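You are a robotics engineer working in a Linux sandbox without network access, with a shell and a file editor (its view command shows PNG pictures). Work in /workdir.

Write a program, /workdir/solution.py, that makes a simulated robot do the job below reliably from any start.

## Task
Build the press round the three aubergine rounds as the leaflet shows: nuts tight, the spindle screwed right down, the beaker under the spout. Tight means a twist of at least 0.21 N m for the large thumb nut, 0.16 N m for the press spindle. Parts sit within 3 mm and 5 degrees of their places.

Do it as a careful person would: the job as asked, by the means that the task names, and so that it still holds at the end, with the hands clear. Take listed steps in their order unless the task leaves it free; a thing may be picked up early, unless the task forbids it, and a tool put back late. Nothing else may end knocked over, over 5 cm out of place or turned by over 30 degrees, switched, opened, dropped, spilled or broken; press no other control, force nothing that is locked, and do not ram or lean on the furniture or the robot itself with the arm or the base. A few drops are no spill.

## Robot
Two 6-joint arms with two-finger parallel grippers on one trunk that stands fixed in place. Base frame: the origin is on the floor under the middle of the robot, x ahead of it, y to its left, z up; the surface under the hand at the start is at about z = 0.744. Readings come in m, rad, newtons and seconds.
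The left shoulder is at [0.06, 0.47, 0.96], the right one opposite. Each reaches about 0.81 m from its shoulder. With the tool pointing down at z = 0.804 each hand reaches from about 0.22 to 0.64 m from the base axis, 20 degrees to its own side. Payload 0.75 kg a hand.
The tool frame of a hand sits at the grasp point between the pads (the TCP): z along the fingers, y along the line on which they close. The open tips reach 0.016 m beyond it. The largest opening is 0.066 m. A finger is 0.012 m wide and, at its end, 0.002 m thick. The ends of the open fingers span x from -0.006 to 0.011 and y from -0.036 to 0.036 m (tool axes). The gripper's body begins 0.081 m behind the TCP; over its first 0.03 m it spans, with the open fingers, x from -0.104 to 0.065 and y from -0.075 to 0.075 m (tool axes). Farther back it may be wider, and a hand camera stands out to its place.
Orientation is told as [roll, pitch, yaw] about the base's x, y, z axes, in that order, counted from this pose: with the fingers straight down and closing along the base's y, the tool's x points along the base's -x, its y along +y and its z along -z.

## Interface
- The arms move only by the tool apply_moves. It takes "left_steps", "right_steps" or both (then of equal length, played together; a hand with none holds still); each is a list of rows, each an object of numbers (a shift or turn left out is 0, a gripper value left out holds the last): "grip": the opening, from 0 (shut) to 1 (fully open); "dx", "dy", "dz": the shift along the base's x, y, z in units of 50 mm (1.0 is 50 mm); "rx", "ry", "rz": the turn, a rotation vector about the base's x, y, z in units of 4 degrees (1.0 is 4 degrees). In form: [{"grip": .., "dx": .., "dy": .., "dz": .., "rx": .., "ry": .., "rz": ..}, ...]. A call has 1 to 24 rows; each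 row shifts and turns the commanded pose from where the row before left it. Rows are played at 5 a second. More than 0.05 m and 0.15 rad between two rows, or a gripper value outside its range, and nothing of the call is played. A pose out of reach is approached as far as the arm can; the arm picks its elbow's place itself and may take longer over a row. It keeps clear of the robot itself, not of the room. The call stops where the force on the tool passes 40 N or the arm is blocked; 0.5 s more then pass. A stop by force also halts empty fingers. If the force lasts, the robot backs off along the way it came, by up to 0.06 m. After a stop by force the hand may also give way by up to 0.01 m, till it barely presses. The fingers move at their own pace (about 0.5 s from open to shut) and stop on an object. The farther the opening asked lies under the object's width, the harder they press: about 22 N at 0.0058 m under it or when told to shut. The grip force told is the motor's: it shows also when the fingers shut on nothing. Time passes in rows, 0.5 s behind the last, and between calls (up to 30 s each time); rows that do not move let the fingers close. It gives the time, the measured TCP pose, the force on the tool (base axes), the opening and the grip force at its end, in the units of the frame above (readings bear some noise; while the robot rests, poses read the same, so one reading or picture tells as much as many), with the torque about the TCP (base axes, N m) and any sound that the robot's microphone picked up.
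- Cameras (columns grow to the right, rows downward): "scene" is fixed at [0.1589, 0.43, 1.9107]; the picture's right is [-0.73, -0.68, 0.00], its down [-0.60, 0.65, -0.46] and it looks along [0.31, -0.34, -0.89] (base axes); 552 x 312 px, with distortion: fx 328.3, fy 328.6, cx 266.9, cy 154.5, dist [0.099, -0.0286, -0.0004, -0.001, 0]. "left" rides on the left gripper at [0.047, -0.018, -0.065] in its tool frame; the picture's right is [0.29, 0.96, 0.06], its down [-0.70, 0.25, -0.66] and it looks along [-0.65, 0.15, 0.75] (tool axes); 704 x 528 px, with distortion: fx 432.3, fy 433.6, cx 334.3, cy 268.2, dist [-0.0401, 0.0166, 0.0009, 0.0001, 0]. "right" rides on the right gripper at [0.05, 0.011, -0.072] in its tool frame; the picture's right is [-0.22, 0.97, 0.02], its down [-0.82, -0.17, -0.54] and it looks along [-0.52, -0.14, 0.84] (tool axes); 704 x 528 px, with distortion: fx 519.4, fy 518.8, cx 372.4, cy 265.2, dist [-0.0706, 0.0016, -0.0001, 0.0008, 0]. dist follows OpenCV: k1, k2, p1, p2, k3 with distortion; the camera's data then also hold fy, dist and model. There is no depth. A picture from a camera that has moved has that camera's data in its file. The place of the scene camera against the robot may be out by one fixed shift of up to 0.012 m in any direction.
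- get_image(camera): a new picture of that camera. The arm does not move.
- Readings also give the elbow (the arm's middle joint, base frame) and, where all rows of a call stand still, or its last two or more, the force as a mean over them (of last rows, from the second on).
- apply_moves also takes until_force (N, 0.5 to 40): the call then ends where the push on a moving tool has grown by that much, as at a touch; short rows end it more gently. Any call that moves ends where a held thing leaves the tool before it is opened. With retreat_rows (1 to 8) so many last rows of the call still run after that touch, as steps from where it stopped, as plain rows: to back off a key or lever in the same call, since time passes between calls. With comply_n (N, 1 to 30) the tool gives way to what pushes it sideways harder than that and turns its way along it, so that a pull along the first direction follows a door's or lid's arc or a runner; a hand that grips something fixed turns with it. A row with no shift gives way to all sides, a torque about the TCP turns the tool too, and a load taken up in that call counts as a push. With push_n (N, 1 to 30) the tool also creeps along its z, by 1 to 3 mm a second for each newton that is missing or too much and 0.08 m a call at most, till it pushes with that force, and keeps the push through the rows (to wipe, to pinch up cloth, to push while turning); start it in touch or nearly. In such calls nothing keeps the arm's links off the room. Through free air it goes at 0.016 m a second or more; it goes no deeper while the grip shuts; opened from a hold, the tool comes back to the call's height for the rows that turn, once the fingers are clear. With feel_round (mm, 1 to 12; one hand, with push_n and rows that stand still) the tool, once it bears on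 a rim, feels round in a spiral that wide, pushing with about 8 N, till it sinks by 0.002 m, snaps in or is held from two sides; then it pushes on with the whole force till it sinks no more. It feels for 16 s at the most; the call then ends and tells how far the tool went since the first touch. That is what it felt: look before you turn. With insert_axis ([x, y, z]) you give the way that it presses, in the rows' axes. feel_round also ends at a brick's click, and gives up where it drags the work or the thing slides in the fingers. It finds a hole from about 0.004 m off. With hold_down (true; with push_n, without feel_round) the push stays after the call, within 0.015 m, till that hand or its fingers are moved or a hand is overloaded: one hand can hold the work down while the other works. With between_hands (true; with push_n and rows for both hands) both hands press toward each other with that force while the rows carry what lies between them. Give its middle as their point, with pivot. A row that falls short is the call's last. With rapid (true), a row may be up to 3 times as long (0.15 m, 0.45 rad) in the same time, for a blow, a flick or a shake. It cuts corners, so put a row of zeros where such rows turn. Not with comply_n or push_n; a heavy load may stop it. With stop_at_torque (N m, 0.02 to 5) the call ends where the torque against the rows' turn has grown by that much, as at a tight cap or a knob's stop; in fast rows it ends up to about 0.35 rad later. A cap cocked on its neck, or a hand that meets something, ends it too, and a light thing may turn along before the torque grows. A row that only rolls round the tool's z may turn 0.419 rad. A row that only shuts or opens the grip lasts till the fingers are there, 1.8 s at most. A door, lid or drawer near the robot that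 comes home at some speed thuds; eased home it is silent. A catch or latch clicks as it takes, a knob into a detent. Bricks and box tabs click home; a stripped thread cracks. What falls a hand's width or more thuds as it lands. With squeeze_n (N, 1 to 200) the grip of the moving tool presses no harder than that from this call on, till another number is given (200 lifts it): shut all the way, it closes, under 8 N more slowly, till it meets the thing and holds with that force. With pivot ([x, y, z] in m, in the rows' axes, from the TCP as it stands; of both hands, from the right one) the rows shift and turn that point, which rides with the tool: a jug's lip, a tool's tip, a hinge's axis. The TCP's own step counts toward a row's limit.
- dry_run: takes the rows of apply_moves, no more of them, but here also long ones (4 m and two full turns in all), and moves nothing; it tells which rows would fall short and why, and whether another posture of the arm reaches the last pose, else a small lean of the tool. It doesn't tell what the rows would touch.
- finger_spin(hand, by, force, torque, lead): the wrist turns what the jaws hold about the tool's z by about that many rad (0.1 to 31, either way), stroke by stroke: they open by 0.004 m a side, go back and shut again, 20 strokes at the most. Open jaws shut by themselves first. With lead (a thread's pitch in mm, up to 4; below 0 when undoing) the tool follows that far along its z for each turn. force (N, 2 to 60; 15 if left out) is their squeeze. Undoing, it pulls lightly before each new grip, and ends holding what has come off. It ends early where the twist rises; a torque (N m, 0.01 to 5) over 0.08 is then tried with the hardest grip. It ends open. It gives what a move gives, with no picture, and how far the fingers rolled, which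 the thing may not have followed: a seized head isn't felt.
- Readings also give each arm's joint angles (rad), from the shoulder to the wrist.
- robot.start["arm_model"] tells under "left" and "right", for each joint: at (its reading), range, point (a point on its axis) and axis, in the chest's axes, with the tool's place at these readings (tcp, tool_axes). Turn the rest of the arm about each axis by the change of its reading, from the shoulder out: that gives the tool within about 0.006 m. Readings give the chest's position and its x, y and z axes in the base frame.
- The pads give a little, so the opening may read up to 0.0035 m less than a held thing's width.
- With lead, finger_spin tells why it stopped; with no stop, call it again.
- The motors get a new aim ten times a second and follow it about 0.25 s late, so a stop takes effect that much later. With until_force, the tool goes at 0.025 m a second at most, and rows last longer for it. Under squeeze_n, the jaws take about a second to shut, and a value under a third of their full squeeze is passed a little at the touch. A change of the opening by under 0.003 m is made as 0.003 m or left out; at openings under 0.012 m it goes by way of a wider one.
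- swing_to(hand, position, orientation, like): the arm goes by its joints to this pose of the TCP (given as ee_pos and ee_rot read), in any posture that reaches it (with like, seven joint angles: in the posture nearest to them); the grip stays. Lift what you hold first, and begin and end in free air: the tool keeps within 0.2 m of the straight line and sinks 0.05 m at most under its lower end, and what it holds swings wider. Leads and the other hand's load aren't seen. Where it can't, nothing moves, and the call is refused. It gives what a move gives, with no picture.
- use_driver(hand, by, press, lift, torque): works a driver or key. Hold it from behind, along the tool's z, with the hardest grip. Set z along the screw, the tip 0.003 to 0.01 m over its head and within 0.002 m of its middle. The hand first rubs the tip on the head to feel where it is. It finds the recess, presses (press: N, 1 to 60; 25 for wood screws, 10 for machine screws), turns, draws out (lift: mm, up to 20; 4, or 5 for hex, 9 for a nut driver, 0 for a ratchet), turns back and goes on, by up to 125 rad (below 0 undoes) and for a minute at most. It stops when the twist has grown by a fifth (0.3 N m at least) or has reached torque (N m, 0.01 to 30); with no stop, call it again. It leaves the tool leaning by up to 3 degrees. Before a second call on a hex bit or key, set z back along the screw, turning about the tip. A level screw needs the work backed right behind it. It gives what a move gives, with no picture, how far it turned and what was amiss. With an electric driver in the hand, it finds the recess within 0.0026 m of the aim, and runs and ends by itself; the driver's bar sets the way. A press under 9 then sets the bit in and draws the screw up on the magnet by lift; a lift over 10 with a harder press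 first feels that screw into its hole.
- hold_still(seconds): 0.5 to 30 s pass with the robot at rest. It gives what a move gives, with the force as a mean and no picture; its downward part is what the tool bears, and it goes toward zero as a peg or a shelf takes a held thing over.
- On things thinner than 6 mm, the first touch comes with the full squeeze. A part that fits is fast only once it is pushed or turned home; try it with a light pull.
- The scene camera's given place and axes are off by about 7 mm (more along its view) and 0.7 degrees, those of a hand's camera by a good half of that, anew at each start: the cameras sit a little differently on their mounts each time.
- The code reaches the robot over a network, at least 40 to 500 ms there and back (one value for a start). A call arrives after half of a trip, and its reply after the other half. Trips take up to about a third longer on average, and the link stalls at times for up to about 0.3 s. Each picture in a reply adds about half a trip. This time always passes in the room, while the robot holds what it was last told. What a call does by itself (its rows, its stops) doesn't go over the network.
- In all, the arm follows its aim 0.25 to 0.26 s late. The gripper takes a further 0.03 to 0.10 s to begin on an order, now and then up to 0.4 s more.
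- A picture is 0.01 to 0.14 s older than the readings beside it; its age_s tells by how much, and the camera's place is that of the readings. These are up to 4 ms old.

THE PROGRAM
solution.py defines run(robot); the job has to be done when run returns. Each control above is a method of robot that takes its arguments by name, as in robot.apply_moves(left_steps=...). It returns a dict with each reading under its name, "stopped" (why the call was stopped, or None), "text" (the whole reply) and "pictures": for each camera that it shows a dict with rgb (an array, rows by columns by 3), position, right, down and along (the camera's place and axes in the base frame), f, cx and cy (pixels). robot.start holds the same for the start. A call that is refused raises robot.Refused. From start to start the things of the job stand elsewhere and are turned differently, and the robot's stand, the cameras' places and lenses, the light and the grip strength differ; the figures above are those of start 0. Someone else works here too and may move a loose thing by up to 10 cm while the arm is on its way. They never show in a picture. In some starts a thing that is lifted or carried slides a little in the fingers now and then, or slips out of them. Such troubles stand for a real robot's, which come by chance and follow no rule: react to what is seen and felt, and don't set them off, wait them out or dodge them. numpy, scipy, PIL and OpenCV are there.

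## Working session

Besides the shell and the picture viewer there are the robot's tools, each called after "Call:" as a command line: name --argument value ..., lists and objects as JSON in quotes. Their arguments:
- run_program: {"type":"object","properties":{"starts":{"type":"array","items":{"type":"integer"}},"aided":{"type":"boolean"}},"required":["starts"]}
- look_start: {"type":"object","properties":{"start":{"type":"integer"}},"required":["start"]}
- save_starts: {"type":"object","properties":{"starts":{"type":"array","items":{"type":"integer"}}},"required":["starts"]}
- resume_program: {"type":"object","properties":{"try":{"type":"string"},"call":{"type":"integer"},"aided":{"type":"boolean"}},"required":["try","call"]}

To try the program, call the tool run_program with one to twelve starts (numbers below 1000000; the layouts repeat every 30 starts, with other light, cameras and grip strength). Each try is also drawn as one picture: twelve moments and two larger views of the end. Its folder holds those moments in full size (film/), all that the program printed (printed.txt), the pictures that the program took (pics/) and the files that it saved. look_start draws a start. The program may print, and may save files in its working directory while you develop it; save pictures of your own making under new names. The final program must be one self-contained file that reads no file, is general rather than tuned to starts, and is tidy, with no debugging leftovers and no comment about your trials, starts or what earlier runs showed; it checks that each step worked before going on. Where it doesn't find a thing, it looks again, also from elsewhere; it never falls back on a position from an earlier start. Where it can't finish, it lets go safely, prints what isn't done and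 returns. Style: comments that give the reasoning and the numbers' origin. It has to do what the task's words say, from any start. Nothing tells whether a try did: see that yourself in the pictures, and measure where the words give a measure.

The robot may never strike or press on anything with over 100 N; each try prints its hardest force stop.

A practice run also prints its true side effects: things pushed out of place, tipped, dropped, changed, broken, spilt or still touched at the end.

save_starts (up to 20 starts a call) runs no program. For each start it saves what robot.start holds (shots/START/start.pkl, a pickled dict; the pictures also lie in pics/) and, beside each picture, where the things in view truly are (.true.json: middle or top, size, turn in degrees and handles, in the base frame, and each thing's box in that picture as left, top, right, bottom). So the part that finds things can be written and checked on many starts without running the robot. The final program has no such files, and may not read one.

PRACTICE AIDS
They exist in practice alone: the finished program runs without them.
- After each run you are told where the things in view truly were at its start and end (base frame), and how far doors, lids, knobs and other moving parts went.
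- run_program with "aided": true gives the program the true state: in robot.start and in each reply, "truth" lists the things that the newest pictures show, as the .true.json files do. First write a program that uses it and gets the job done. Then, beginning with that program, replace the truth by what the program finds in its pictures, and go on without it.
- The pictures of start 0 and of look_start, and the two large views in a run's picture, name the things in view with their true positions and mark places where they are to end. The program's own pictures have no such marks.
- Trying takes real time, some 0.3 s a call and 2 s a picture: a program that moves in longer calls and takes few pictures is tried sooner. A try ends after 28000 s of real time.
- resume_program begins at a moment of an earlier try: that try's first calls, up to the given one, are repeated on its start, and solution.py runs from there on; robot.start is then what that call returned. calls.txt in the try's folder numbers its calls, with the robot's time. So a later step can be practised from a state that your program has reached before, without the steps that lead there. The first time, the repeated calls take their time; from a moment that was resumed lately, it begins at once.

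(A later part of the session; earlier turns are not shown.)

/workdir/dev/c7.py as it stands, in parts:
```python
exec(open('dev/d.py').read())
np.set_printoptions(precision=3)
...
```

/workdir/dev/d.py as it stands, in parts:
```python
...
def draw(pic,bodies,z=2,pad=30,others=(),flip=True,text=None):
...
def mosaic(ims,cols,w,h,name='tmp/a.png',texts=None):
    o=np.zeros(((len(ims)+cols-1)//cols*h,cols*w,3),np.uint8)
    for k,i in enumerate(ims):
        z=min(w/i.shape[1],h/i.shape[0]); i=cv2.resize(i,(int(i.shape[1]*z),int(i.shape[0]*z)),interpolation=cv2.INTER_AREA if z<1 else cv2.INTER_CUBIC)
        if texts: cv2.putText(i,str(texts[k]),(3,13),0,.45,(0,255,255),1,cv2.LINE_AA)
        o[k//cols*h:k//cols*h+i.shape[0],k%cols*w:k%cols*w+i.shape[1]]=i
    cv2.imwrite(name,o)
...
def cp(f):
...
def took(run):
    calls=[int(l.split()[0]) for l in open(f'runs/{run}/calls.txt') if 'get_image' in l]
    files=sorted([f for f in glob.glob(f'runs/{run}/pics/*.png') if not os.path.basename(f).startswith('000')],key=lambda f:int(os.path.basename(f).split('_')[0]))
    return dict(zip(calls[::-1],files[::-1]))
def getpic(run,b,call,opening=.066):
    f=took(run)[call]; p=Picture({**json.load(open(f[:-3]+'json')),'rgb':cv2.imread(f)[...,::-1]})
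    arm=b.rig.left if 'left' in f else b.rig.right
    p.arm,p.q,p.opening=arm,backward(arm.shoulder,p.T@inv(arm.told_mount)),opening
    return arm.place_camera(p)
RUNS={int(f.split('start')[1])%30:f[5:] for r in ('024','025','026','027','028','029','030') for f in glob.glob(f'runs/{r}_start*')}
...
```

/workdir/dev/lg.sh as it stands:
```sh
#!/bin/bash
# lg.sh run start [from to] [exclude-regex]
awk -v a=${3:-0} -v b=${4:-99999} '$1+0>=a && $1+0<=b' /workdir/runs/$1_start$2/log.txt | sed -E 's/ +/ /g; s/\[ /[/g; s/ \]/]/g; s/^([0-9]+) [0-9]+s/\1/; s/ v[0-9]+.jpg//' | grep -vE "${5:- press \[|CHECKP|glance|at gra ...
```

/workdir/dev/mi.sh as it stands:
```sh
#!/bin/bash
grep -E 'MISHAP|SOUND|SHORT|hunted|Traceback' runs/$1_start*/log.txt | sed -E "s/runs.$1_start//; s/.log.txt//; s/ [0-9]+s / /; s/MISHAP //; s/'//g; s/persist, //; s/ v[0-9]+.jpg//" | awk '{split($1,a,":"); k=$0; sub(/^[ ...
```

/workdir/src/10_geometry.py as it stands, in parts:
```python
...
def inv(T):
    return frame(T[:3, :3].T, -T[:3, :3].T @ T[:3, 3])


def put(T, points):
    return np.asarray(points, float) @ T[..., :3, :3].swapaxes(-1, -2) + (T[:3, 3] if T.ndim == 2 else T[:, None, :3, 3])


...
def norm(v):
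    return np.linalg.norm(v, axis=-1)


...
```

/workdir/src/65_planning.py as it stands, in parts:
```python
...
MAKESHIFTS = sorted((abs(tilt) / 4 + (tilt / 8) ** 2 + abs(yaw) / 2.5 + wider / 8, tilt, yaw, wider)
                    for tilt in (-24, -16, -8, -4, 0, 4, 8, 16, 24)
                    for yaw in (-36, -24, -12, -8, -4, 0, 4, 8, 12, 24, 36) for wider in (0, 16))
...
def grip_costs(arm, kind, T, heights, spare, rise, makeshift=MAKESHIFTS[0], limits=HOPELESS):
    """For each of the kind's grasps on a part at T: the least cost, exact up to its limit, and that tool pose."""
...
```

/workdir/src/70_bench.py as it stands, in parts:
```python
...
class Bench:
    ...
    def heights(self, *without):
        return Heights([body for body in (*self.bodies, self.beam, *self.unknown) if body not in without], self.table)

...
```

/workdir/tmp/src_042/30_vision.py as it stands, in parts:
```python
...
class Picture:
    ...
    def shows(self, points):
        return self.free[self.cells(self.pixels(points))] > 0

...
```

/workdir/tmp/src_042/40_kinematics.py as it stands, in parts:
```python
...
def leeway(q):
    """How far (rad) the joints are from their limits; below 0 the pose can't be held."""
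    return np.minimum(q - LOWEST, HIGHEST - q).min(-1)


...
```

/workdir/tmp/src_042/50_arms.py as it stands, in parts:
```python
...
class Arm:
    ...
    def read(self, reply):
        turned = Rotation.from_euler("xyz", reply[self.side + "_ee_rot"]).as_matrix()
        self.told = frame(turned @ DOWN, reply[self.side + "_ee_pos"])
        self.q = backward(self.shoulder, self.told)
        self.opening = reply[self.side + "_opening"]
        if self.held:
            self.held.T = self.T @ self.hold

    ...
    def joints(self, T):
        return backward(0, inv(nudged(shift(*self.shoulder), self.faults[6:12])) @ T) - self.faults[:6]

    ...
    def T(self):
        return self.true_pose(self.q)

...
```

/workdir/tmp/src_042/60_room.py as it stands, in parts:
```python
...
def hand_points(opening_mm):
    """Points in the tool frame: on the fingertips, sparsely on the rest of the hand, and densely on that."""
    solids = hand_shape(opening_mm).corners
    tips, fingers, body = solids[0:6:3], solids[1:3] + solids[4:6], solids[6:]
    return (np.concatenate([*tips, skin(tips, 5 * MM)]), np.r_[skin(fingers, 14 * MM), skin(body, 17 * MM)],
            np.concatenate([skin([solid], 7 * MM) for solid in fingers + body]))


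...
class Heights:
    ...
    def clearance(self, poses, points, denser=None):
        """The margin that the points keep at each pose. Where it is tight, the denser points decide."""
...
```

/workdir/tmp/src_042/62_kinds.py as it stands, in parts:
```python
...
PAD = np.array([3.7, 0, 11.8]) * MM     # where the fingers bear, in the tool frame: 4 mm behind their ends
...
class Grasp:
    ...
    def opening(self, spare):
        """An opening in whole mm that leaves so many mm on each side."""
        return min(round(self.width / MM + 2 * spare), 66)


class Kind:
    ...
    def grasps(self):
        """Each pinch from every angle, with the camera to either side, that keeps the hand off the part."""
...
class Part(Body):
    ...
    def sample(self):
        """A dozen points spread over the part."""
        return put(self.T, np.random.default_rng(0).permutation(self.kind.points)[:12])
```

Call:
run_program --starts '[144,145,147,148,149,125,126,129]' --aided true

```text
start 144: the program ran to its end; ended at 3019 s after 1290 calls; force stops 0; side effects: none; picture: runs/043_start144/film.png
truly, at the start (base frame, m): aubergine round middle [0.463, -0.101, 0.755], turned -111.0 degrees; aubergine round middle [0.463, -0.185, 0.755], turned -92.0 degrees; aubergine round middle [0.46, -0.272, 0.755], turned -92.0 degrees; post sleeve middle [0.579, -0.246, 0.771], turned 15.0 degrees; post sleeve middle [0.602, -0.381, 0.759], turned 118.0 degrees; press hoop middle [0.677, -0.197, 0.753], turned 121.0 degrees; press stave middle [0.476, 0.242, 0.795], turned 88.0 degrees; press stave middle [0.478, 0.3, 0.795], turned 89.0 degrees; press stave middle [0.48, 0.358, 0.795], turned 90.0 degrees; press stave middle [0.482, 0.416, 0.795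], turned -92.0 degrees; press stave middle [0.541, 0.24, 0.795], turned 88.0 degrees; press stave middle [0.543, 0.298, 0.795], turned 88.0 degrees; press stave middle [0.545, 0.356, 0.795], turned 88.0 degrees; press stave middle [0.523, 0.41, 0.795], turned 84.0 degrees; pressing plate middle [0.554, -0.169, 0.766], turned 103.0 degrees; press crossbar middle [0.644, 0.468, 0.754], turned 77.0 degrees
truly, at the end (base frame, m): post sleeve middle [0.562, 0.151, 0.832], turned 66.0 degrees; press hoop middle [0.555, 0.069, 0.863], turned 86.0 degrees; press stave middle [0.511, 0.073, 0.85], turned 86.0 degrees; press stave middle [0.599, 0.067, 0.85], turned -94.0 degrees; press stave middle [0.559, 0.114, 0.85], turned -5.0 degrees; press stave middle [0.527, 0.104, 0.85], turned 41.0 degrees; press stave middle [0.522, 0.041, 0.85], turned 131.0 degrees; press stave middle [0.553, 0.026, 0.85], turned 175.0 degrees; pressing plate middle [0.556, 0.071, 0.889], turned 18.0 degrees; press crossbar middle [0.556, 0.069, 0.937], turned -94.0 degrees; drip beaker middle [0.469, 0.076, 0.771], turned -80.0 degrees; large thumb nut middle [0.561, 0.152, 0.952], turned 121.0 degrees; large thumb nut middle [0.549, -0.011, 0.952], turned 15.0 degrees; press spindle middle [0.556, 0.069, 0.945], turned -34.0 degrees

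start 145: the program ran to its end; ended at 3277 s after 1339 calls; force stops 0; side effects: none; picture: runs/043_start145/film.png
truly, at the start (base frame, m): aubergine round middle [0.465, -0.156, 0.769], turned 1.0 degrees; aubergine round middle [0.483, -0.254, 0.769], turned -91.0 degrees; aubergine round middle [0.481, -0.341, 0.769], turned -91.0 degrees; post sleeve middle [0.628, -0.411, 0.785], turned -80.0 degrees; post sleeve middle [0.53, -0.404, 0.785], turned -45.0 degrees; press hoop middle [0.75, -0.313, 0.767], turned 131.0 degrees; press stave middle [0.488, 0.177, 0.809], turned -94.0 degrees; press stave middle [0.466, 0.243, 0.809], turned 77.0 degrees; press stave middle [0.489, 0.293, 0.809], turned 89.0 degrees; press stave middle [0.49, 0.351, 0.809], turned -91.0 degrees; press stave middle [0.553, 0.176, 0.809], turned 89.0 degrees; press stave middle [0.554, 0.234, 0.809], turned 89.0 degrees; press stave middle [0.555, 0.292, 0.809], turned 89.0 degrees; press stave middle [0.556, 0.35, 0.809], turned 92.0 degrees; pressing plate middle [0.575, -0.264, 0.78], turned 91.0 degrees; press crossbar middle [0.619, 0.34, 0.768], turned -84.0 degrees
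truly, at the end (base frame, m): post sleeve middle [0.575, 0.086, 0.847], turned -124.0 degrees; press hoop middle [0.572, 0.002, 0.878], turned 88.0 degrees; press stave middle [0.542, 0.035, 0.865], turned -137.0 degrees; press stave middle [0.528, 0.005, 0.865], turned 88.0 degrees; press stave middle [0.57, -0.041, 0.865], turned -2.0 degrees; press stave middle [0.617, 0.002, 0.865], turned 89.0 degrees; press stave middle [0.54, -0.028, 0.865], turned -47.0 degrees; press stave middle [0.574, 0.048, 0.865], turned 177.0 degrees; pressing plate middle [0.573, 0.004, 0.903], turned 60.0 degrees; press crossbar middle [0.572, 0.002, 0.952], turned -92.0 degrees; drip beaker middle [0.484, 0.006, 0.785], turned 179.0 degrees; large thumb nut middle [0.576, 0.085, 0.967], turned 106.0 degrees; large thumb nut middle [0.569, -0.079, 0.967], turned -119.0 degrees; press spindle middle [0.572, 0.002, 0.96], turned -30.0 degrees

start 147: the program ran to its end; ended at 2820 s after 1185 calls; force stops 0; side effects: ap base was pushed out of place; picture: runs/043_start147/film.png
truly, at the start (base frame, m): aubergine round middle [0.466, -0.134, 0.761], turned -175.0 degrees; aubergine round middle [0.454, -0.204, 0.761], turned -95.0 degrees; aubergine round middle [0.447, -0.291, 0.761], turned -95.0 degrees; post sleeve middle [0.516, -0.404, 0.764], turned 35.0 degrees; post sleeve middle [0.568, -0.425, 0.752], turned -3.0 degrees; press hoop middle [0.667, -0.227, 0.759], turned -120.0 degrees; press stave middle [0.489, 0.223, 0.8], turned 85.0 degrees; press stave middle [0.468, 0.283, 0.8], turned 87.0 degrees; press stave middle [0.499, 0.339, 0.8], turned 85.0 degrees; press stave middle [0.504, 0.396, 0.8], turned -95.0 degrees; press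 stave middle [0.554, 0.218, 0.8], turned 85.0 degrees; press stave middle [0.559, 0.275, 0.8], turned 87.0 degrees; press stave middle [0.564, 0.333, 0.8], turned -96.0 degrees; press stave middle [0.547, 0.409, 0.8], turned 92.0 degrees; pressing plate middle [0.536, -0.222, 0.771], turned -36.0 degrees; press crossbar middle [0.629, 0.303, 0.76], turned -80.0 degrees
truly, at the end (base frame, m): press hoop middle [0.474, 0.071, 0.869], turned -77.0 degrees; press stave middle [0.497, 0.109, 0.856], turned -31.0 degrees; press stave middle [0.451, 0.033, 0.856], turned 149.0 degrees; press stave middle [0.436, 0.095, 0.856], turned -121.0 degrees; press stave middle [0.431, 0.061, 0.856], turned 103.0 degrees; press stave middle [0.517, 0.082, 0.856], turned 104.0 degrees; press stave middle [0.511, 0.048, 0.856], turned 59.0 degrees; press stave middle [0.484, 0.028, 0.856], turned -167.0 degrees; press stave middle [0.464, 0.115, 0.856], turned -167.0 degrees; pressing plate middle [0.474, 0.072, 0.894], turned -97.0 degrees; press crossbar middle [0.475, 0.071, 0.943], turned -76.0 degrees; drip beaker middle [0.555, -0.088, 0.77], turned 20.0 degrees; large thumb nut middle [0.493, -0.008, 0.958], turned -20.0 degrees; large thumb nut middle [0.455, 0.151, 0.958], turned 28.0 degrees; press spindle middle [0.778, 0.344, 0.762], turned -67.0 degrees
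Stopped: no hand can take the spindle to its place. Not done: fit spindle, tighten spindle, slide the press back, fit beaker

start 148: the program ran to its end; ended at 3645 s after 1423 calls; force stops 0; side effects: none; picture: runs/043_start148/film.png
truly, at the start (base frame, m): aubergine round middle [0.471, -0.151, 0.752], turned -107.0 degrees; aubergine round middle [0.478, -0.231, 0.752], turned -87.0 degrees; aubergine round middle [0.482, -0.319, 0.752], turned -87.0 degrees; post sleeve middle [0.539, -0.364, 0.768], turned 86.0 degrees; post sleeve middle [0.665, -0.408, 0.756], turned -139.0 degrees; press hoop middle [0.699, -0.24, 0.75], turned 60.0 degrees; press stave middle [0.425, 0.214, 0.793], turned 88.0 degrees; press stave middle [0.45, 0.265, 0.793], turned 93.0 degrees; press stave middle [0.447, 0.324, 0.793], turned -84.0 degrees; press stave middle [0.444, 0.383, 0.793], turned -87.0 degrees; press stave middle [0.52, 0.21, 0.793], turned 93.0 degrees; press stave middle [0.517, 0.269, 0.793], turned -86.0 degrees; press stave middle [0.514, 0.327, 0.793], turned 93.0 degrees; press stave middle [0.511, 0.386, 0.793], turned 93.0 degrees; pressing plate middle [0.577, -0.228, 0.763], turned 79.0 degrees; press crossbar middle [0.605, 0.38, 0.751], turned -125.0 degrees
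truly, at the end (base frame, m): aubergine round middle [0.551, 0.036, 0.86], turned 134.0 degrees; aubergine round middle [0.551, 0.035, 0.843], turned -9.0 degrees; aubergine round middle [0.551, 0.036, 0.825], turned 126.0 degrees; post sleeve middle [0.548, 0.119, 0.831], turned 22.0 degrees; press hoop middle [0.551, 0.037, 0.863], turned 93.0 degrees; press stave middle [0.52, 0.002, 0.85], turned 138.0 degrees; press stave middle [0.505, 0.034, 0.85], turned 92.0 degrees; press stave middle [0.517, 0.067, 0.85], turned 48.0 degrees; press stave middle [0.553, -0.009, 0.85], turned -178.0 degrees; press stave middle [0.549, 0.082, 0.85], turned -178.0 degrees; pressing plate middle [0.55, 0.037, 0.889], turned 53.0 degrees; press crossbar middle [0.551, 0.036, 0.938], turned 93.0 degrees; drip beaker middle [0.462, 0.032, 0.768], turned 12.0 degrees; large thumb nut middle [0.547, 0.12, 0.953], turned 164.0 degrees; large thumb nut middle [0.554, -0.047, 0.953], turned -44.0 degrees; press spindle middle [0.551, 0.036, 0.947], turned 70.0 degrees

start 149: the program ran to its end; ended at 2721 s after 1262 calls; force stops 0; side effects: none; picture: runs/043_start149/film.png
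truly, at the start (base frame, m): aubergine round middle [0.454, -0.009, 0.75], turned -8.0 degrees; aubergine round middle [0.445, -0.115, 0.75], turned -86.0 degrees; aubergine round middle [0.451, -0.202, 0.75], turned -86.0 degrees; post sleeve middle [0.542, -0.186, 0.766], turned -82.0 degrees; post sleeve middle [0.557, -0.29, 0.754], turned 28.0 degrees; press hoop middle [0.67, -0.118, 0.748], turned 114.0 degrees; press stave middle [0.413, 0.313, 0.79], turned 93.0 degrees; press stave middle [0.409, 0.37, 0.79], turned 94.0 degrees; press stave middle [0.405, 0.428, 0.79], turned 94.0 degrees; press stave middle [0.4, 0.486, 0.79], turned -86.0 degrees; press stave middle [0.449, 0.324, 0.79], turned 105.0 degrees; press stave middle [0.474, 0.375, 0.79], turned 94.0 degrees; press stave middle [0.47, 0.433, 0.79], turned 94.0 degrees; press stave middle [0.466, 0.49, 0.79], turned 94.0 degrees; pressing plate middle [0.526, -0.082, 0.761], turned 20.0 degrees; press crossbar middle [0.522, 0.449, 0.749], turned -78.0 degrees
truly, at the end (base frame, m): aubergine round middle [0.512, 0.145, 0.822], turned 174.0 degrees; aubergine round middle [0.511, 0.145, 0.839], turned 148.0 degrees; aubergine round middle [0.512, 0.145, 0.856], turned -10.0 degrees; post sleeve middle [0.518, 0.062, 0.827], turned -102.0 degrees; post sleeve middle [0.506, 0.226, 0.827], turned 46.0 degrees; press hoop middle [0.512, 0.145, 0.858], turned 95.0 degrees; press stave middle [0.468, 0.14, 0.846], turned 95.0 degrees; press stave middle [0.556, 0.149, 0.846], turned -85.0 degrees; press stave middle [0.483, 0.111, 0.846], turned 141.0 degrees; press stave middle [0.478, 0.174, 0.846], turned 50.0 degrees; press stave middle [0.508, 0.188, 0.846], turned 5.0 degrees;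 press stave middle [0.515, 0.101, 0.846], turned 5.0 degrees; pressing plate middle [0.512, 0.145, 0.884], turned 72.0 degrees; press crossbar middle [0.512, 0.145, 0.933], turned -85.0 degrees; drip beaker middle [0.425, 0.135, 0.766], turned -138.0 degrees; large thumb nut middle [0.505, 0.226, 0.947], turned -35.0 degrees

start 125: the program ran to its end; ended at 3097 s after 1382 calls; force stops 0; side effects: none; picture: runs/043_start125/film.png
truly, at the start (base frame, m): aubergine round middle [0.429, -0.105, 0.756], turned -107.0 degrees; aubergine round middle [0.467, -0.186, 0.756], turned -83.0 degrees; aubergine round middle [0.477, -0.273, 0.756], turned -83.0 degrees; post sleeve middle [0.559, -0.234, 0.772], turned 165.0 degrees; post sleeve middle [0.586, -0.364, 0.76], turned 59.0 degrees; press hoop middle [0.718, -0.228, 0.754], turned -142.0 degrees; press stave middle [0.415, 0.243, 0.796], turned 100.0 degrees; press stave middle [0.384, 0.305, 0.796], turned 110.0 degrees; press stave middle [0.401, 0.359, 0.796], turned 97.0 degrees; press stave middle [0.394, 0.417, 0.796], turned -83.0 degrees; press stave middle [0.48, 0.251, 0.796], turned 97.0 degrees; press stave middle [0.473, 0.309, 0.796], turned 97.0 degrees; press stave middle [0.467, 0.367, 0.796], turned 97.0 degrees; press stave middle [0.46, 0.425, 0.796], turned 97.0 degrees; pressing plate middle [0.553, -0.171, 0.767], turned 17.0 degrees; press crossbar middle [0.564, 0.354, 0.755], turned 82.0 degrees
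truly, at the end (base frame, m): post sleeve middle [0.515, 0.165, 0.834], turned 10.0 degrees; press hoop middle [0.523, 0.083, 0.865], turned -84.0 degrees; press stave middle [0.478, 0.078, 0.852], turned -84.0 degrees; press stave middle [0.488, 0.111, 0.852], turned -129.0 degrees; press stave middle [0.494, 0.048, 0.852], turned -40.0 degrees; press stave middle [0.567, 0.087, 0.852], turned 95.0 degrees; press stave middle [0.527, 0.038, 0.852], turned 5.0 degrees; press stave middle [0.517, 0.127, 0.852], turned 5.0 degrees; pressing plate middle [0.522, 0.083, 0.891], turned -67.0 degrees; press crossbar middle [0.523, 0.082, 0.94], turned 96.0 degrees; drip beaker middle [0.434, 0.075, 0.772], turned -123.0 degrees; large thumb nut middle [0.514, 0.165, 0.955], turned -110.0 degrees; large thumb nut middle [0.53, 0.0, 0.955], turned 100.0 degrees; press spindle middle [0.523, 0.082, 0.948], turned 32.0 degrees

start 126: the program ran to its end; ended at 3191 s after 1388 calls; force stops 0; side effects: none; picture: runs/043_start126/film.png
truly, at the start (base frame, m): aubergine round middle [0.432, -0.163, 0.758], turned -76.0 degrees; aubergine round middle [0.459, -0.218, 0.758], turned -92.0 degrees; aubergine round middle [0.455, -0.301, 0.758], turned -92.0 degrees; post sleeve middle [0.594, -0.297, 0.773], turned 178.0 degrees; post sleeve middle [0.515, -0.301, 0.773], turned -2.0 degrees; press hoop middle [0.654, -0.231, 0.756], turned 99.0 degrees; press stave middle [0.474, 0.193, 0.796], turned 87.0 degrees; press stave middle [0.476, 0.249, 0.796], turned 88.0 degrees; press stave middle [0.478, 0.304, 0.796], turned 89.0 degrees; press stave middle [0.481, 0.359, 0.796], turned -92.0 degrees; press stave middle [0.537, 0.191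, 0.796], turned -90.0 degrees; press stave middle [0.517, 0.233, 0.796], turned 94.0 degrees; press stave middle [0.52, 0.295, 0.796], turned 95.0 degrees; press stave middle [0.543, 0.357, 0.796], turned 88.0 degrees; pressing plate middle [0.532, -0.232, 0.768], turned 11.0 degrees; press crossbar middle [0.6, 0.452, 0.755], turned 109.0 degrees
truly, at the end (base frame, m): post sleeve middle [0.547, -0.054, 0.832], turned 150.0 degrees; post sleeve middle [0.557, 0.102, 0.832], turned -80.0 degrees; press hoop middle [0.551, 0.024, 0.861], turned 87.0 degrees; press stave middle [0.509, 0.027, 0.849], turned 86.0 degrees; press stave middle [0.594, 0.022, 0.849], turned 86.0 degrees; press stave middle [0.555, 0.066, 0.849], turned 176.0 degrees; press stave middle [0.523, 0.056, 0.849], turned 43.0 degrees; press stave middle [0.52, -0.004, 0.849], turned 132.0 degrees; press stave middle [0.549, -0.018, 0.849], turned 176.0 degrees; pressing plate middle [0.552, 0.024, 0.886], turned -38.0 degrees; press crossbar middle [0.552, 0.025, 0.932], turned -93.0 degrees; drip beaker middle [0.468, 0.029, 0.773], turned -19.0 degrees; large thumb nut middle [0.556, 0.103, 0.947], turned 91.0 degrees; large thumb nut middle [0.547, -0.054, 0.947], turned 62.0 degrees; press spindle middle [0.552, 0.025, 0.94], turned 62.0 degrees

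start 129: the program ran to its end; ended at 3134 s after 1408 calls; force stops 0; side effects: none; picture: runs/043_start129/film.png
truly, at the start (base frame, m): aubergine round middle [0.497, -0.119, 0.759], turned 82.0 degrees; aubergine round middle [0.478, -0.223, 0.759], turned -90.0 degrees; aubergine round middle [0.479, -0.306, 0.759], turned -90.0 degrees; post sleeve middle [0.606, -0.398, 0.763], turned 93.0 degrees; post sleeve middle [0.688, -0.377, 0.774], turned -105.0 degrees; press hoop middle [0.678, -0.252, 0.757], turned -66.0 degrees; press stave middle [0.473, 0.191, 0.797], turned 94.0 degrees; press stave middle [0.448, 0.237, 0.797], turned 94.0 degrees; press stave middle [0.496, 0.292, 0.797], turned 75.0 degrees; press stave middle [0.472, 0.358, 0.797], turned -90.0 degrees; press stave middle [0.512, 0.205, 0.797], turned 83.0 degrees; press stave middle [0.536, 0.247, 0.797], turned 90.0 degrees; press stave middle [0.535, 0.303, 0.797], turned 90.0 degrees; press stave middle [0.535, 0.359, 0.797], turned 90.0 degrees; pressing plate middle [0.56, -0.23, 0.769], turned 28.0 degrees; press crossbar middle [0.615, 0.465, 0.752], turned -9.0 degrees
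truly, at the end (base frame, m): post sleeve middle [0.558, 0.1, 0.833], turned -172.0 degrees; post sleeve middle [0.565, -0.058, 0.833], turned -24.0 degrees; press hoop middle [0.562, 0.022, 0.863], turned -87.0 degrees; press stave middle [0.53, 0.05, 0.851], turned 48.0 degrees; press stave middle [0.533, -0.011, 0.851], turned -42.0 degrees; press stave middle [0.563, -0.021, 0.851], turned 3.0 degrees; press stave middle [0.519, 0.019, 0.851], turned 93.0 degrees; press stave middle [0.56, 0.064, 0.851], turned -178.0 degrees; pressing plate middle [0.561, 0.022, 0.888], turned 47.0 degrees; press crossbar middle [0.562, 0.021, 0.935], turned -87.0 degrees; drip beaker middle [0.477, 0.017, 0.774], turned 177.0 degrees; large thumb nut middle [0.557, 0.1, 0.949], turned -101.0 degrees; large thumb nut middle [0.565, -0.058, 0.949], turned -132.0 degrees; press spindle middle [0.562, 0.021, 0.943], turned -177.0 degrees
```

```bash
cd /workdir; bash dev/mi.sh 043; grep -h -A2 confirming runs/043_*/log.txt | grep -v glance| cut -c1-110 | head -30; W=170 bash dev/lg.sh 043 147 1080 1200 | grep -v -E 'turned|stroke' | head -50
```

```text
126 the pressing plate is not where it was [fit, fetch, pick, follow, play, send]  @ 761
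126 hunted 0.531 -0.226 0 @ 778
129 the crossbar is not where it was [fit, fetch, pick, follow, play, send]  @ 783
129 hunted 0.612 0.470 0 @ 800
129 the crossbar is not where it was [fit, fetch, pick]  @ 809
129 hunted 0.608 0.471 0 @ 826
144 the crossbar is not where it was [fit, insert, move, follow, play, send]  @ 721
144 hunted 0.644 0.430 0 @ 739
145 the aubergine round does not sit in its place [fit]  @ 201
147 the spindle is not where it was [fit, fetch, locate]  @ 1136
147 hunted 0.760 0.364 0 @ 1152
147 no hand can take the spindle to its place [fit, fetch, pick]  @ 1159 1165 1171 1177 1183
148 the thumb nut is not where it was [fit, insert, move, follow, play, send]  @ 879
148 hunted 0.561 0.157 0 @ 898
148 SOUND heard: thud  @ 1368
148 the beaker is not where it was [fit, insert, move, follow, play, send]  @ 1368
148 hunted 0.497 -0.093 0 @ 1387
61 196s confirming stave 0.783 [0.47 0.31 0.8 ] 
65 215s followed stave 0.409 [  0.54   0.35   0.6   -1.61  -1.15 -27.07] v0065.jpg
--
147 516s confirming stave 0.769 [0.47 0.25 0.8 ] 
151 530s followed stave 0.566 [ -0.37   0.51   0.21  -2.23  -0.62 -13.65] v0151.jpg
--
774 1987s confirming pressing plate 1.544 [ 0.53 -0.23  0.77] 
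778 1993s followed pressing plate 0.608 [ 0.57 -0.06  0.08 -0.33 -2.16 -0.81] v0778.jpg
--
796 2014s confirming crossbar 1.530 [0.61 0.47 0.75] 
800 2021s followed crossbar 0.619 [-0.52  0.7  -0.38 22.58  1.55 -0.1 ] v0800.jpg
--
822 2062s confirming crossbar 1.527 [0.56 0.55 0.75] 
826 2069s followed crossbar 0.611 [ 0.03 -0.26  0.2  -8.57  6.26  2.09] v0826.jpg
--
735 1962s confirming crossbar 1.448 [0.64 0.46 0.76] 
739 1973s followed crossbar 0.725 [-0.08 -0.35 -0.64  4.18 28.37  1.12] v0739.jpg
--
1148 3544s confirming spindle 1.098 [0.77 0.34 0.76] 
1152 3558s followed spindle 0.445 [ 0.46 -0.41  1.24 27.83 10.27 11.56] v1152.jpg
--
167 618s confirming stave 0.783 [0.43 0.33 0.79] 
171 634s followed stave 0.485 [ 0.69 -0.25 -0.53  1.06  1.79 -8.1 ] v0171.jpg
--
894 2578s confirming thumb nut 1.527 [0.6  0.19 0.75] 
898 2586s followed thumb nut 0.707 [-0.32 -0.09  0.25 27.45 21.67 -9.4 ] v0898.jpg
--
1382 4797s confirming beaker 1.549 [ 0.54 -0.09  0.76] 
1387 4808s followed beaker 0.544 [ 0.31 -0.18  0.74  1.36 -0.94  1.77] v1387.jpg
1131 followed thumb nut 0.515 [0.28 -0.42 -0.1 2.37 -5.08 168.53]
1131 checked 0.517 0.324 [0.17 -0.48 -0.1] 
1131 NEXT fit spindle 
1136 followed spindle 0.270 [0. 0. 0. 0. 0. 0.]
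1136 MISHAP the spindle is not where it was ['persist', 'fit', 'fetch', 'locate'] 
1148 spindle [1. 0.87 0.81 0.81 0.61 0.5 0.47 0.46 0.42 0.42 0.41 0.4 0.39 0.38 0.37 0.35 0.32 0.32] 
1148 confirming spindle 1.098 [0.77 0.34 0.76] 
1152 followed spindle 0.445 [0.46 -0.41 1.24 27.83 10.27 11.56]
1152 hunted 0.760 0.364 0
1159 followed spindle 0.447 [0.79 0.91 0.6 -3.16 -3.32 4.66]
1159 MISHAP no hand can take the spindle to its place ['persist', 'fit', 'fetch', 'pick'] 
1165 followed spindle 0.469 [-1.04 -0.33 0.58 -13.1 -25.73 5.01]
1165 MISHAP no hand can take the spindle to its place ['persist', 'fit', 'fetch', 'pick'] 
1171 followed spindle 0.463 [0.26 -0.25 2.13 10.56 27.77 -16.17]
1171 MISHAP no hand can take the spindle to its place ['persist', 'fit', 'fetch', 'pick'] 
1177 followed spindle 0.515 [-0.57 0.71 1.1 -2.06 -14.51 10.11]
1177 MISHAP no hand can take the spindle to its place ['persist', 'fit', 'fetch', 'pick'] 
1183 followed spindle 0.475 [0.24 -0.45 1.34 -0.86 -9.25 5.95]
1183 MISHAP no hand can take the spindle to its place ['persist', 'fit', 'fetch', 'pick'] 
```

```bash
cd /workdir; python dev/vw.py 043 147:1136 147:1183; grep -i spindle runs/043_start147/truth.txt | awk 'NR==1||NR%25==0' | cut -c1-260 | head; python - <<'EOF'
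exec(open('dev/d.py').read())
b=cp('043_start147/end'); b0=cp('043_start147/survey')
for bb in (b0,b):
    p=[p for p in bb.parts if p.kind.name=='spindle'][0]
    print(p.T, p.middle, put(inv(bb.board.T),p.middle)/bb.board.shape.mm)
print(b.board.T, b.rig.left.shoulder)
EOF
grep -n -A14 "def board_shape" src/20_shapes.py; grep -n -A8 "def spindle_shape" src/20_shapes.py
```

```text
[[-0.7283  0.1031  0.6774  0.7366]
 [ 0.5734 -0.4495  0.6849  0.3398]
 [ 0.3751  0.8873  0.2682  0.7588]
 [ 0.      0.      0.      1.    ]] [0.7605 0.3639 0.7683] [180.2177 350.1917  15.1743]
[[-0.414   0.0273  0.9099  0.7425]
 [ 0.9103  0.021   0.4135  0.33  ]
 [-0.0079  0.9994 -0.0335  0.7642]
 [ 0.      0.      0.      1.    ]] [0.7746 0.3445 0.7631] [196.5825 331.4588   9.7475]
[[ 0.996   0.0892 -0.0001  0.5574]
 [-0.0892  0.996   0.      0.0433]
 [ 0.0001  0.      1.      0.7536]
 [ 0.      0.      0.      1.    ]] [0.06   0.47   0.9601]
36:def board_shape(scale):
37-    """The board with its racks, pegs and stand, and the leaflet behind it. The origin is the press's place."""
38-    shape = Shape(scale, 5).box((-139.3, 199.7), (-439.2, 439.2), (-BOARD, 0), bevel=1.5, foot=0.3)
39-    for x in (-91.6, -23.5):
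40-        for side in (1, -1):
41-            shape.box((x + side * 7.2, x + side * 14.7), (158.8, 380.1), (0, 16))
42-        shape.block((x - 7, x + 7), (146.6, 165), (0, 16)).block((x - 7, x + 7), (374, 392.3), (0, 16))
43-    for y in (-344.4, -404.4):
44-        shape.cylinder(7.1, 0, 13.6, (5.2, y))
45-    shape.tube(6.7, 16.7, 0, 38.6, (140.7, 344.6), 12)
46-    low, high = ([(*p, z) for p in rectangle(x, (-218, 218))] for x, z in (((215, 400), -BOARD), ((325, 400), 305)))
47-    return shape.loft(low, high, top=0, foot=0, sides=0)
48-
49-
50-def hoop_shape(scale):
77:def spindle_shape(scale):
78-    shape = Shape(scale, 1.5).cylinder(5.65, 0, 35.8, bevel=1, top=0).cylinder(9.95, 35.8, 39.4)
79-    shape.cylinder(6, 39.4, 59.2, top=0.5, foot=0.5)
80-    a, b, c, d = ([(*p, z) for p in ngon(8, r)] for r, z in ((18.4, 59.2), (20.3, 61.1), (20.3, 71.2), (18.4, 73.1)))
81-    return shape.loft(a, b, 0.9, top=0, sides=0).loft(b, c, 0.9).loft(c, d, 0.9, foot=0, sides=0)
82-
83-
84-def beaker_shape(scale):
85-    return Shape(scale, 2).cylinder(22.2, 0, 37.4, bevel=1, foot=0).circle(21.6, 2.4, face=-1, wall=1).circle(18.8, 37.4)
```

View /workdir/tmp/a.png

```text
The path /workdir/tmp/a.png does not exist. Please provide a valid path.
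```

```bash
cd /workdir; cat dev/vw.py; python dev/vw.py 043 147:1136 147:1183; ls tmp/a.png; grep -i spindle runs/043_start147/truth.txt | cut -c1-200 | head -5; grep -h -A12 '"press spindle"' shots/27/pics/*.true.json | tr -d ' \n' | cut -c1-400
```

```text
#!/usr/bin/env python
# vw.py run start:call ... -> tmp/a.png
import sys,cv2,numpy as np
run=sys.argv[1]; ims=[]
for a in sys.argv[2:]:
    s,n=a.split(':'); im=cv2.imread(f'/workdir/runs/{run}_start{s}/v{int(n):04d}.jpg')
    for k in range(im.shape[1]//704):
        i=im[:,k*704:k*704+704].copy(); cv2.putText(i,a,(5,25),0,.8,(0,255,255),2); ims.append(i)
c=3 if len(ims)>4 or len(ims)==3 else 2
ims+=[ims[0]*0]*(-len(ims)%c)
o=np.vstack([np.hstack(ims[i:i+c]) for i in range(0,len(ims),c)]); z=min(1,1500/o.shape[1])
cv2.imwrite('/workdir/tmp/a.png',cv2.resize(o,None,fx=z,fy=z,interpolation=cv2.INTER_AREA))
tmp/a.png
```

View /workdir/tmp/a.png

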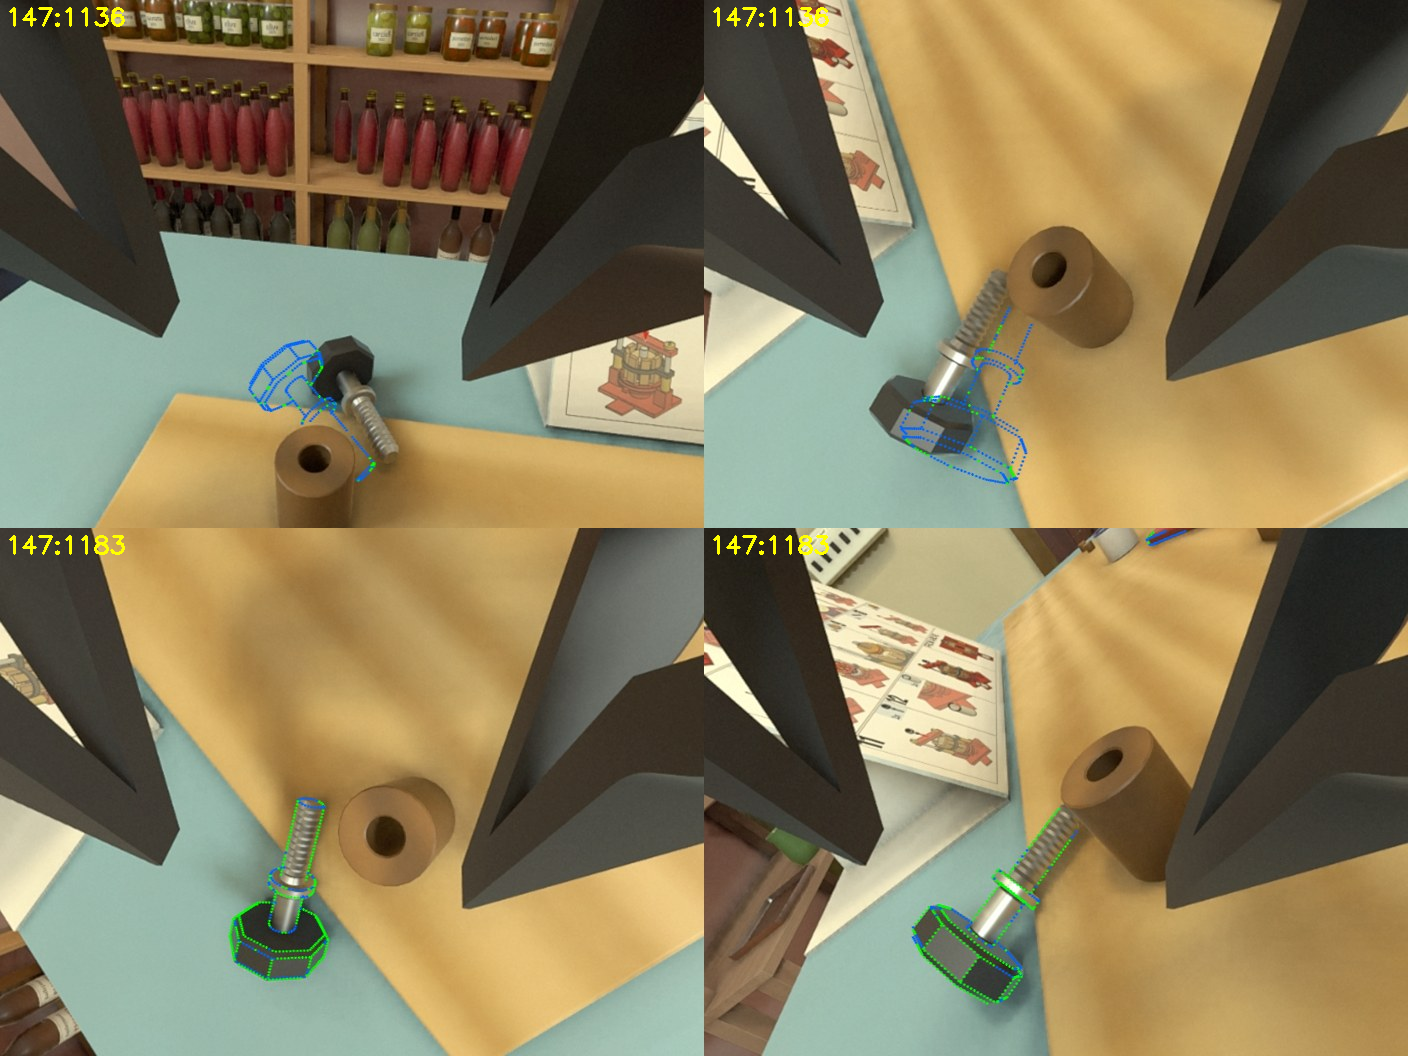

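```bash
cd /workdir; sed -n '/^def fingers_shape/,$p' src/20_shapes.py; python - <<'EOF'
exec(open('dev/d.py').read())
b=cp('043_start147/end')
p=[p for p in b.parts if p.kind.name=='spindle'][0]; kind=p.kind; arm=b.rig.left
h=b.heights(p); out=[]
t=time.time()
for m in MAKESHIFTS:
    c,poses=grip_costs(arm,kind,p.T,h,5,0.025,m,np.full(len(kind.grasps),150.))
    k=c.argmin(); out.append((c[k],m,k,poses[k]))
out.sort(key=lambda o:o[0])
for c,m,k,P in out[:10]:
    g=kind.grasps[k]; op=g.opening(5)+m[3]; pts=hand_points(op)
    print(round(c,1),m,put(g.tool,PAD)*1000,round(g.width*1000),P[:3,2],round(leeway(arm.joints(P)),2),h.clearance(P[None],pts[0]),h.clearance(P[None],*pts[1:]))
print(time.time()-t)
EOF
```

```text
def fingers_shape(opening):
    """Both fingers in the tool frame. Only their ends bear edges: these show the camera where it sits."""
    tip = finger_section(15.8, -1.6, 8.95, 0.27, 0.4, 0)
    pad = finger_section(-10, -9.9, 17.1, 2.3, 12.8, 3.5)
    knuckle = finger_section(-42, -22, 29, 3, 31, 5)
    root = finger_section(-70, -24, 29, 3, 42, 3)
    finger = Shape(step=1).loft(pad, tip, foot=0)
    finger.loft(knuckle, pad, top=0, foot=0, sides=0).loft(root, knuckle, top=0, foot=0, sides=0)
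    out = shift(y=opening / 2)
    return Shape(step=1).join(finger, out).join(finger, np.diag([1.0, -1, 1, 1]) @ out)


@cache
def hand_shape(opening_mm):
    """The fingers, their carriages and rail, the bracket, the camera and the wrist."""
    shape, span = fingers_shape(opening_mm * MM), opening_mm / 2 + 42
    shape.block((-26, 30), (-span, span), (-80, -68)).block((-30, 32), (-76, 76), (-100, -80))
    shape.block((-106, -20), (-25, 25), (-138, -90))
    camera = [[(*p, z) for p in rectangle((28, x), (-26, 26))] for x, z in ((40, -130), (67, -80), (56, -69))]
    shape.loft(*camera[:2], top=0, foot=0, sides=0).loft(*camera[1:], top=0, foot=0, sides=0)
    return shape.block((-32, 36), (-36, 36), (-225, -100))


def forearm_shape():
    return Shape().block((-40, 300), (-38, 38), (-35, 35))
100.2 (1.25, -4, 0, 0) [-13.4887   0.      63.5897] 13 [ 0.0899 -0.1111 -0.9897] -0.28 [12.] [12.]
100.2 (1.25, 4, 0, 0) [-13.4887   0.      63.5897] 13 [ 0.0899 -0.1111 -0.9897] -0.28 [12.] [12.]
100.6 (1.6, 0, -4, 0) [-13.4887   0.      63.5897] 13 [ 0.0172 -0.1412 -0.9898] -0.28 [12.] [12.]
100.6 (1.6, 0, 4, 0) [-13.4887   0.      63.5897] 13 [-0.0877  0.0921 -0.9919] -0.28 [3.] [12.]
101.8 (2.85, -4, -4, 0) [-13.4887   0.      63.5897] 13 [-0.0474 -0.1653 -0.9851] -0.28 [12.] [12.]
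101.8 (2.85, -4, 4, 0) [-13.4887   0.      63.5897] 13 [ 0.3993 -0.6914 -0.6021] -0.28 [12.] [1.5]
101.8 (2.85, 4, -4, 0) [-13.4887   0.      63.5897] 13 [ 0.082  -0.1171 -0.9897] -0.28 [12.] [12.]
101.8 (2.85, 4, 4, 0) [-13.4887   0.      63.5897] 13 [ 0.3993 -0.6914 -0.6021] -0.28 [12.] [3.]
102.0 (3.0, -8, 0, 0) [-13.4887   0.      63.5897] 13 [ 0.1527 -0.0825 -0.9848] -0.28 [12.] [12.]
102.0 (3.0, 8, 0, 0) [-13.4887   0.      63.5897] 13 [ 0.1527 -0.0825 -0.9848] -0.28 [12.] [12.]
30.31854557991028
```

```bash
cd /workdir; W=150 bash dev/lg.sh 043 147 640 1135 | grep -E 'plan|nearer|freed|followed (thumb|cross)|NEXT' | head -40
```

```text
644 NEXT fit stave 
653 plan stave left 0.177 11.562 [0. 0. -1.] [-0.01 0. -1.] False 
684 NEXT fit stave 
693 plan stave left 0.134 11.562 [0. -0.13 -0.99] [0.01 0.12 -0.99] False 
724 NEXT fit pressing plate 
730 plan pressing plate right 1.632 22.160 [0.61 0. -0.79] [-0.16 0.59 -0.79] False 
767 NEXT fit crossbar 
771 followed crossbar 0.712 [-1.07 0.67 -0.35 -0.17 -11.31 1.4]
773 plan crossbar left 1.622 30.831 [0. -0.38 -0.92] [0.06 -0.38 -0.92] False 
785 followed crossbar 0.690 [0.09 -0.91 -3.31 15.11 11.52 8.17]
797 followed crossbar 0.666 [0.32 -0.52 0.18 -4.92 3.66 0.37]
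807 followed crossbar 0.681 [1.02 -0.31 0.1 -1.23 -0.9 -0.21]
807 NEXT fit thumb nut 
814 followed thumb nut 0.682 [-0.73 0.05 -0.62 -12.79 -3.51 -9.16]
817 plan thumb nut left 1.700 29.386 [0.61 0. -0.79] [0.56 -0.25 -0.79] False 
831 followed thumb nut 0.577 [1.35 -0.88 1.36 42.89 69.52 95.8]
842 followed thumb nut 0.707 [-0.22 -0.11 1.39 0.92 -1.46 -212.85]
842 NEXT tighten thumb nut 
947 followed thumb nut 0.677 [-0.04 -0.11 0.11 1.86 -0.69 -9.57]
947 NEXT fit thumb nut 
955 followed thumb nut 0.635 [-0.3 -0.29 -0.94 -13.44 -12.33 -4.33]
958 plan thumb nut left 2.835 29.386 [-0.71 0. -0.71] [0.7 -0.12 -0.7] False 
969 followed thumb nut 0.547 [-0.29 0.42 0.29 -4.34 -9.45 -47.98]
981 followed thumb nut 0.380 [-1.45 -0.48 0.42 1.35 7.17 -38.63]
981 NEXT tighten thumb nut 
1131 followed thumb nut 0.515 [0.28 -0.42 -0.1 2.37 -5.08 168.53]
1131 NEXT fit spindle 
```

```bash
cd /workdir; python dev/vw.py 043 147:771 147:814 147:955
```

```text
(no output)
```

View /workdir/tmp/a.png

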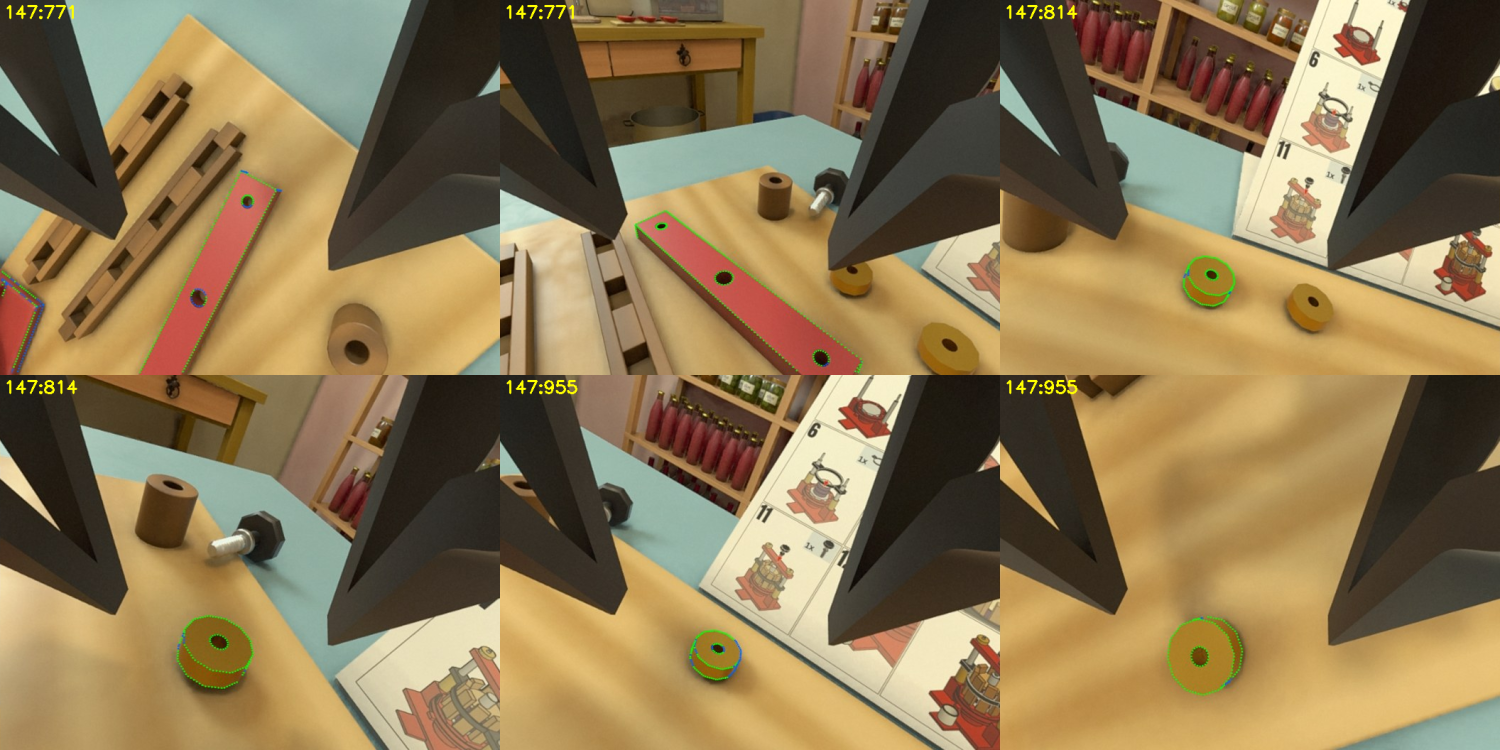

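```bash
cd /workdir; python - <<'EOF'
exec(open('dev/d.py').read())
ims=[];tx=[]
for run in ('043_start147',RUNS[27]):
    b=cp(run+'/survey'); p=[p for p in b.parts if p.kind.name=='spindle'][0]; print(run,p.T[:3,2],p.middle)
    L=[]
    for c in sorted(took(run)):
        f=took(run)[c]
        if 'left' not in f or c>700: continue
        pic=getpic(run,b,c)
        if pic.shows(p.sample()).mean()>.9 and norm(pic.eye-p.middle)<.42: L.append((c,pic))
    print([c for c,_ in L])
    for k in np.unique(np.linspace(0,len(L)-1,8 if '043' in run else 4).astype(int)):
        ims.append(draw(L[k][1],[p],3,40)); tx.append(f'{run[4:]}:{L[k][0]}')
mosaic(ims,4,340,280,texts=tx)
EOF
grep spindle runs/043_start147/log.txt | head -2 | cut -c1-200
```

```text
043_start147 [0.6774 0.6849 0.2682] [0.7605 0.3639 0.7683]
[58, 429, 435, 521]
027_start57 [0.6794 0.682  0.2706] [0.7602 0.365  0.7676]
[44]
62 223s spindle [0.95 0.95 0.75 0.5  0.43 0.39 0.38 0.37 0.37 0.35 0.35 0.34 0.34 0.33 0.32 0.31 0.3  0.29] 
1131 3491s NEXT fit spindle 
```

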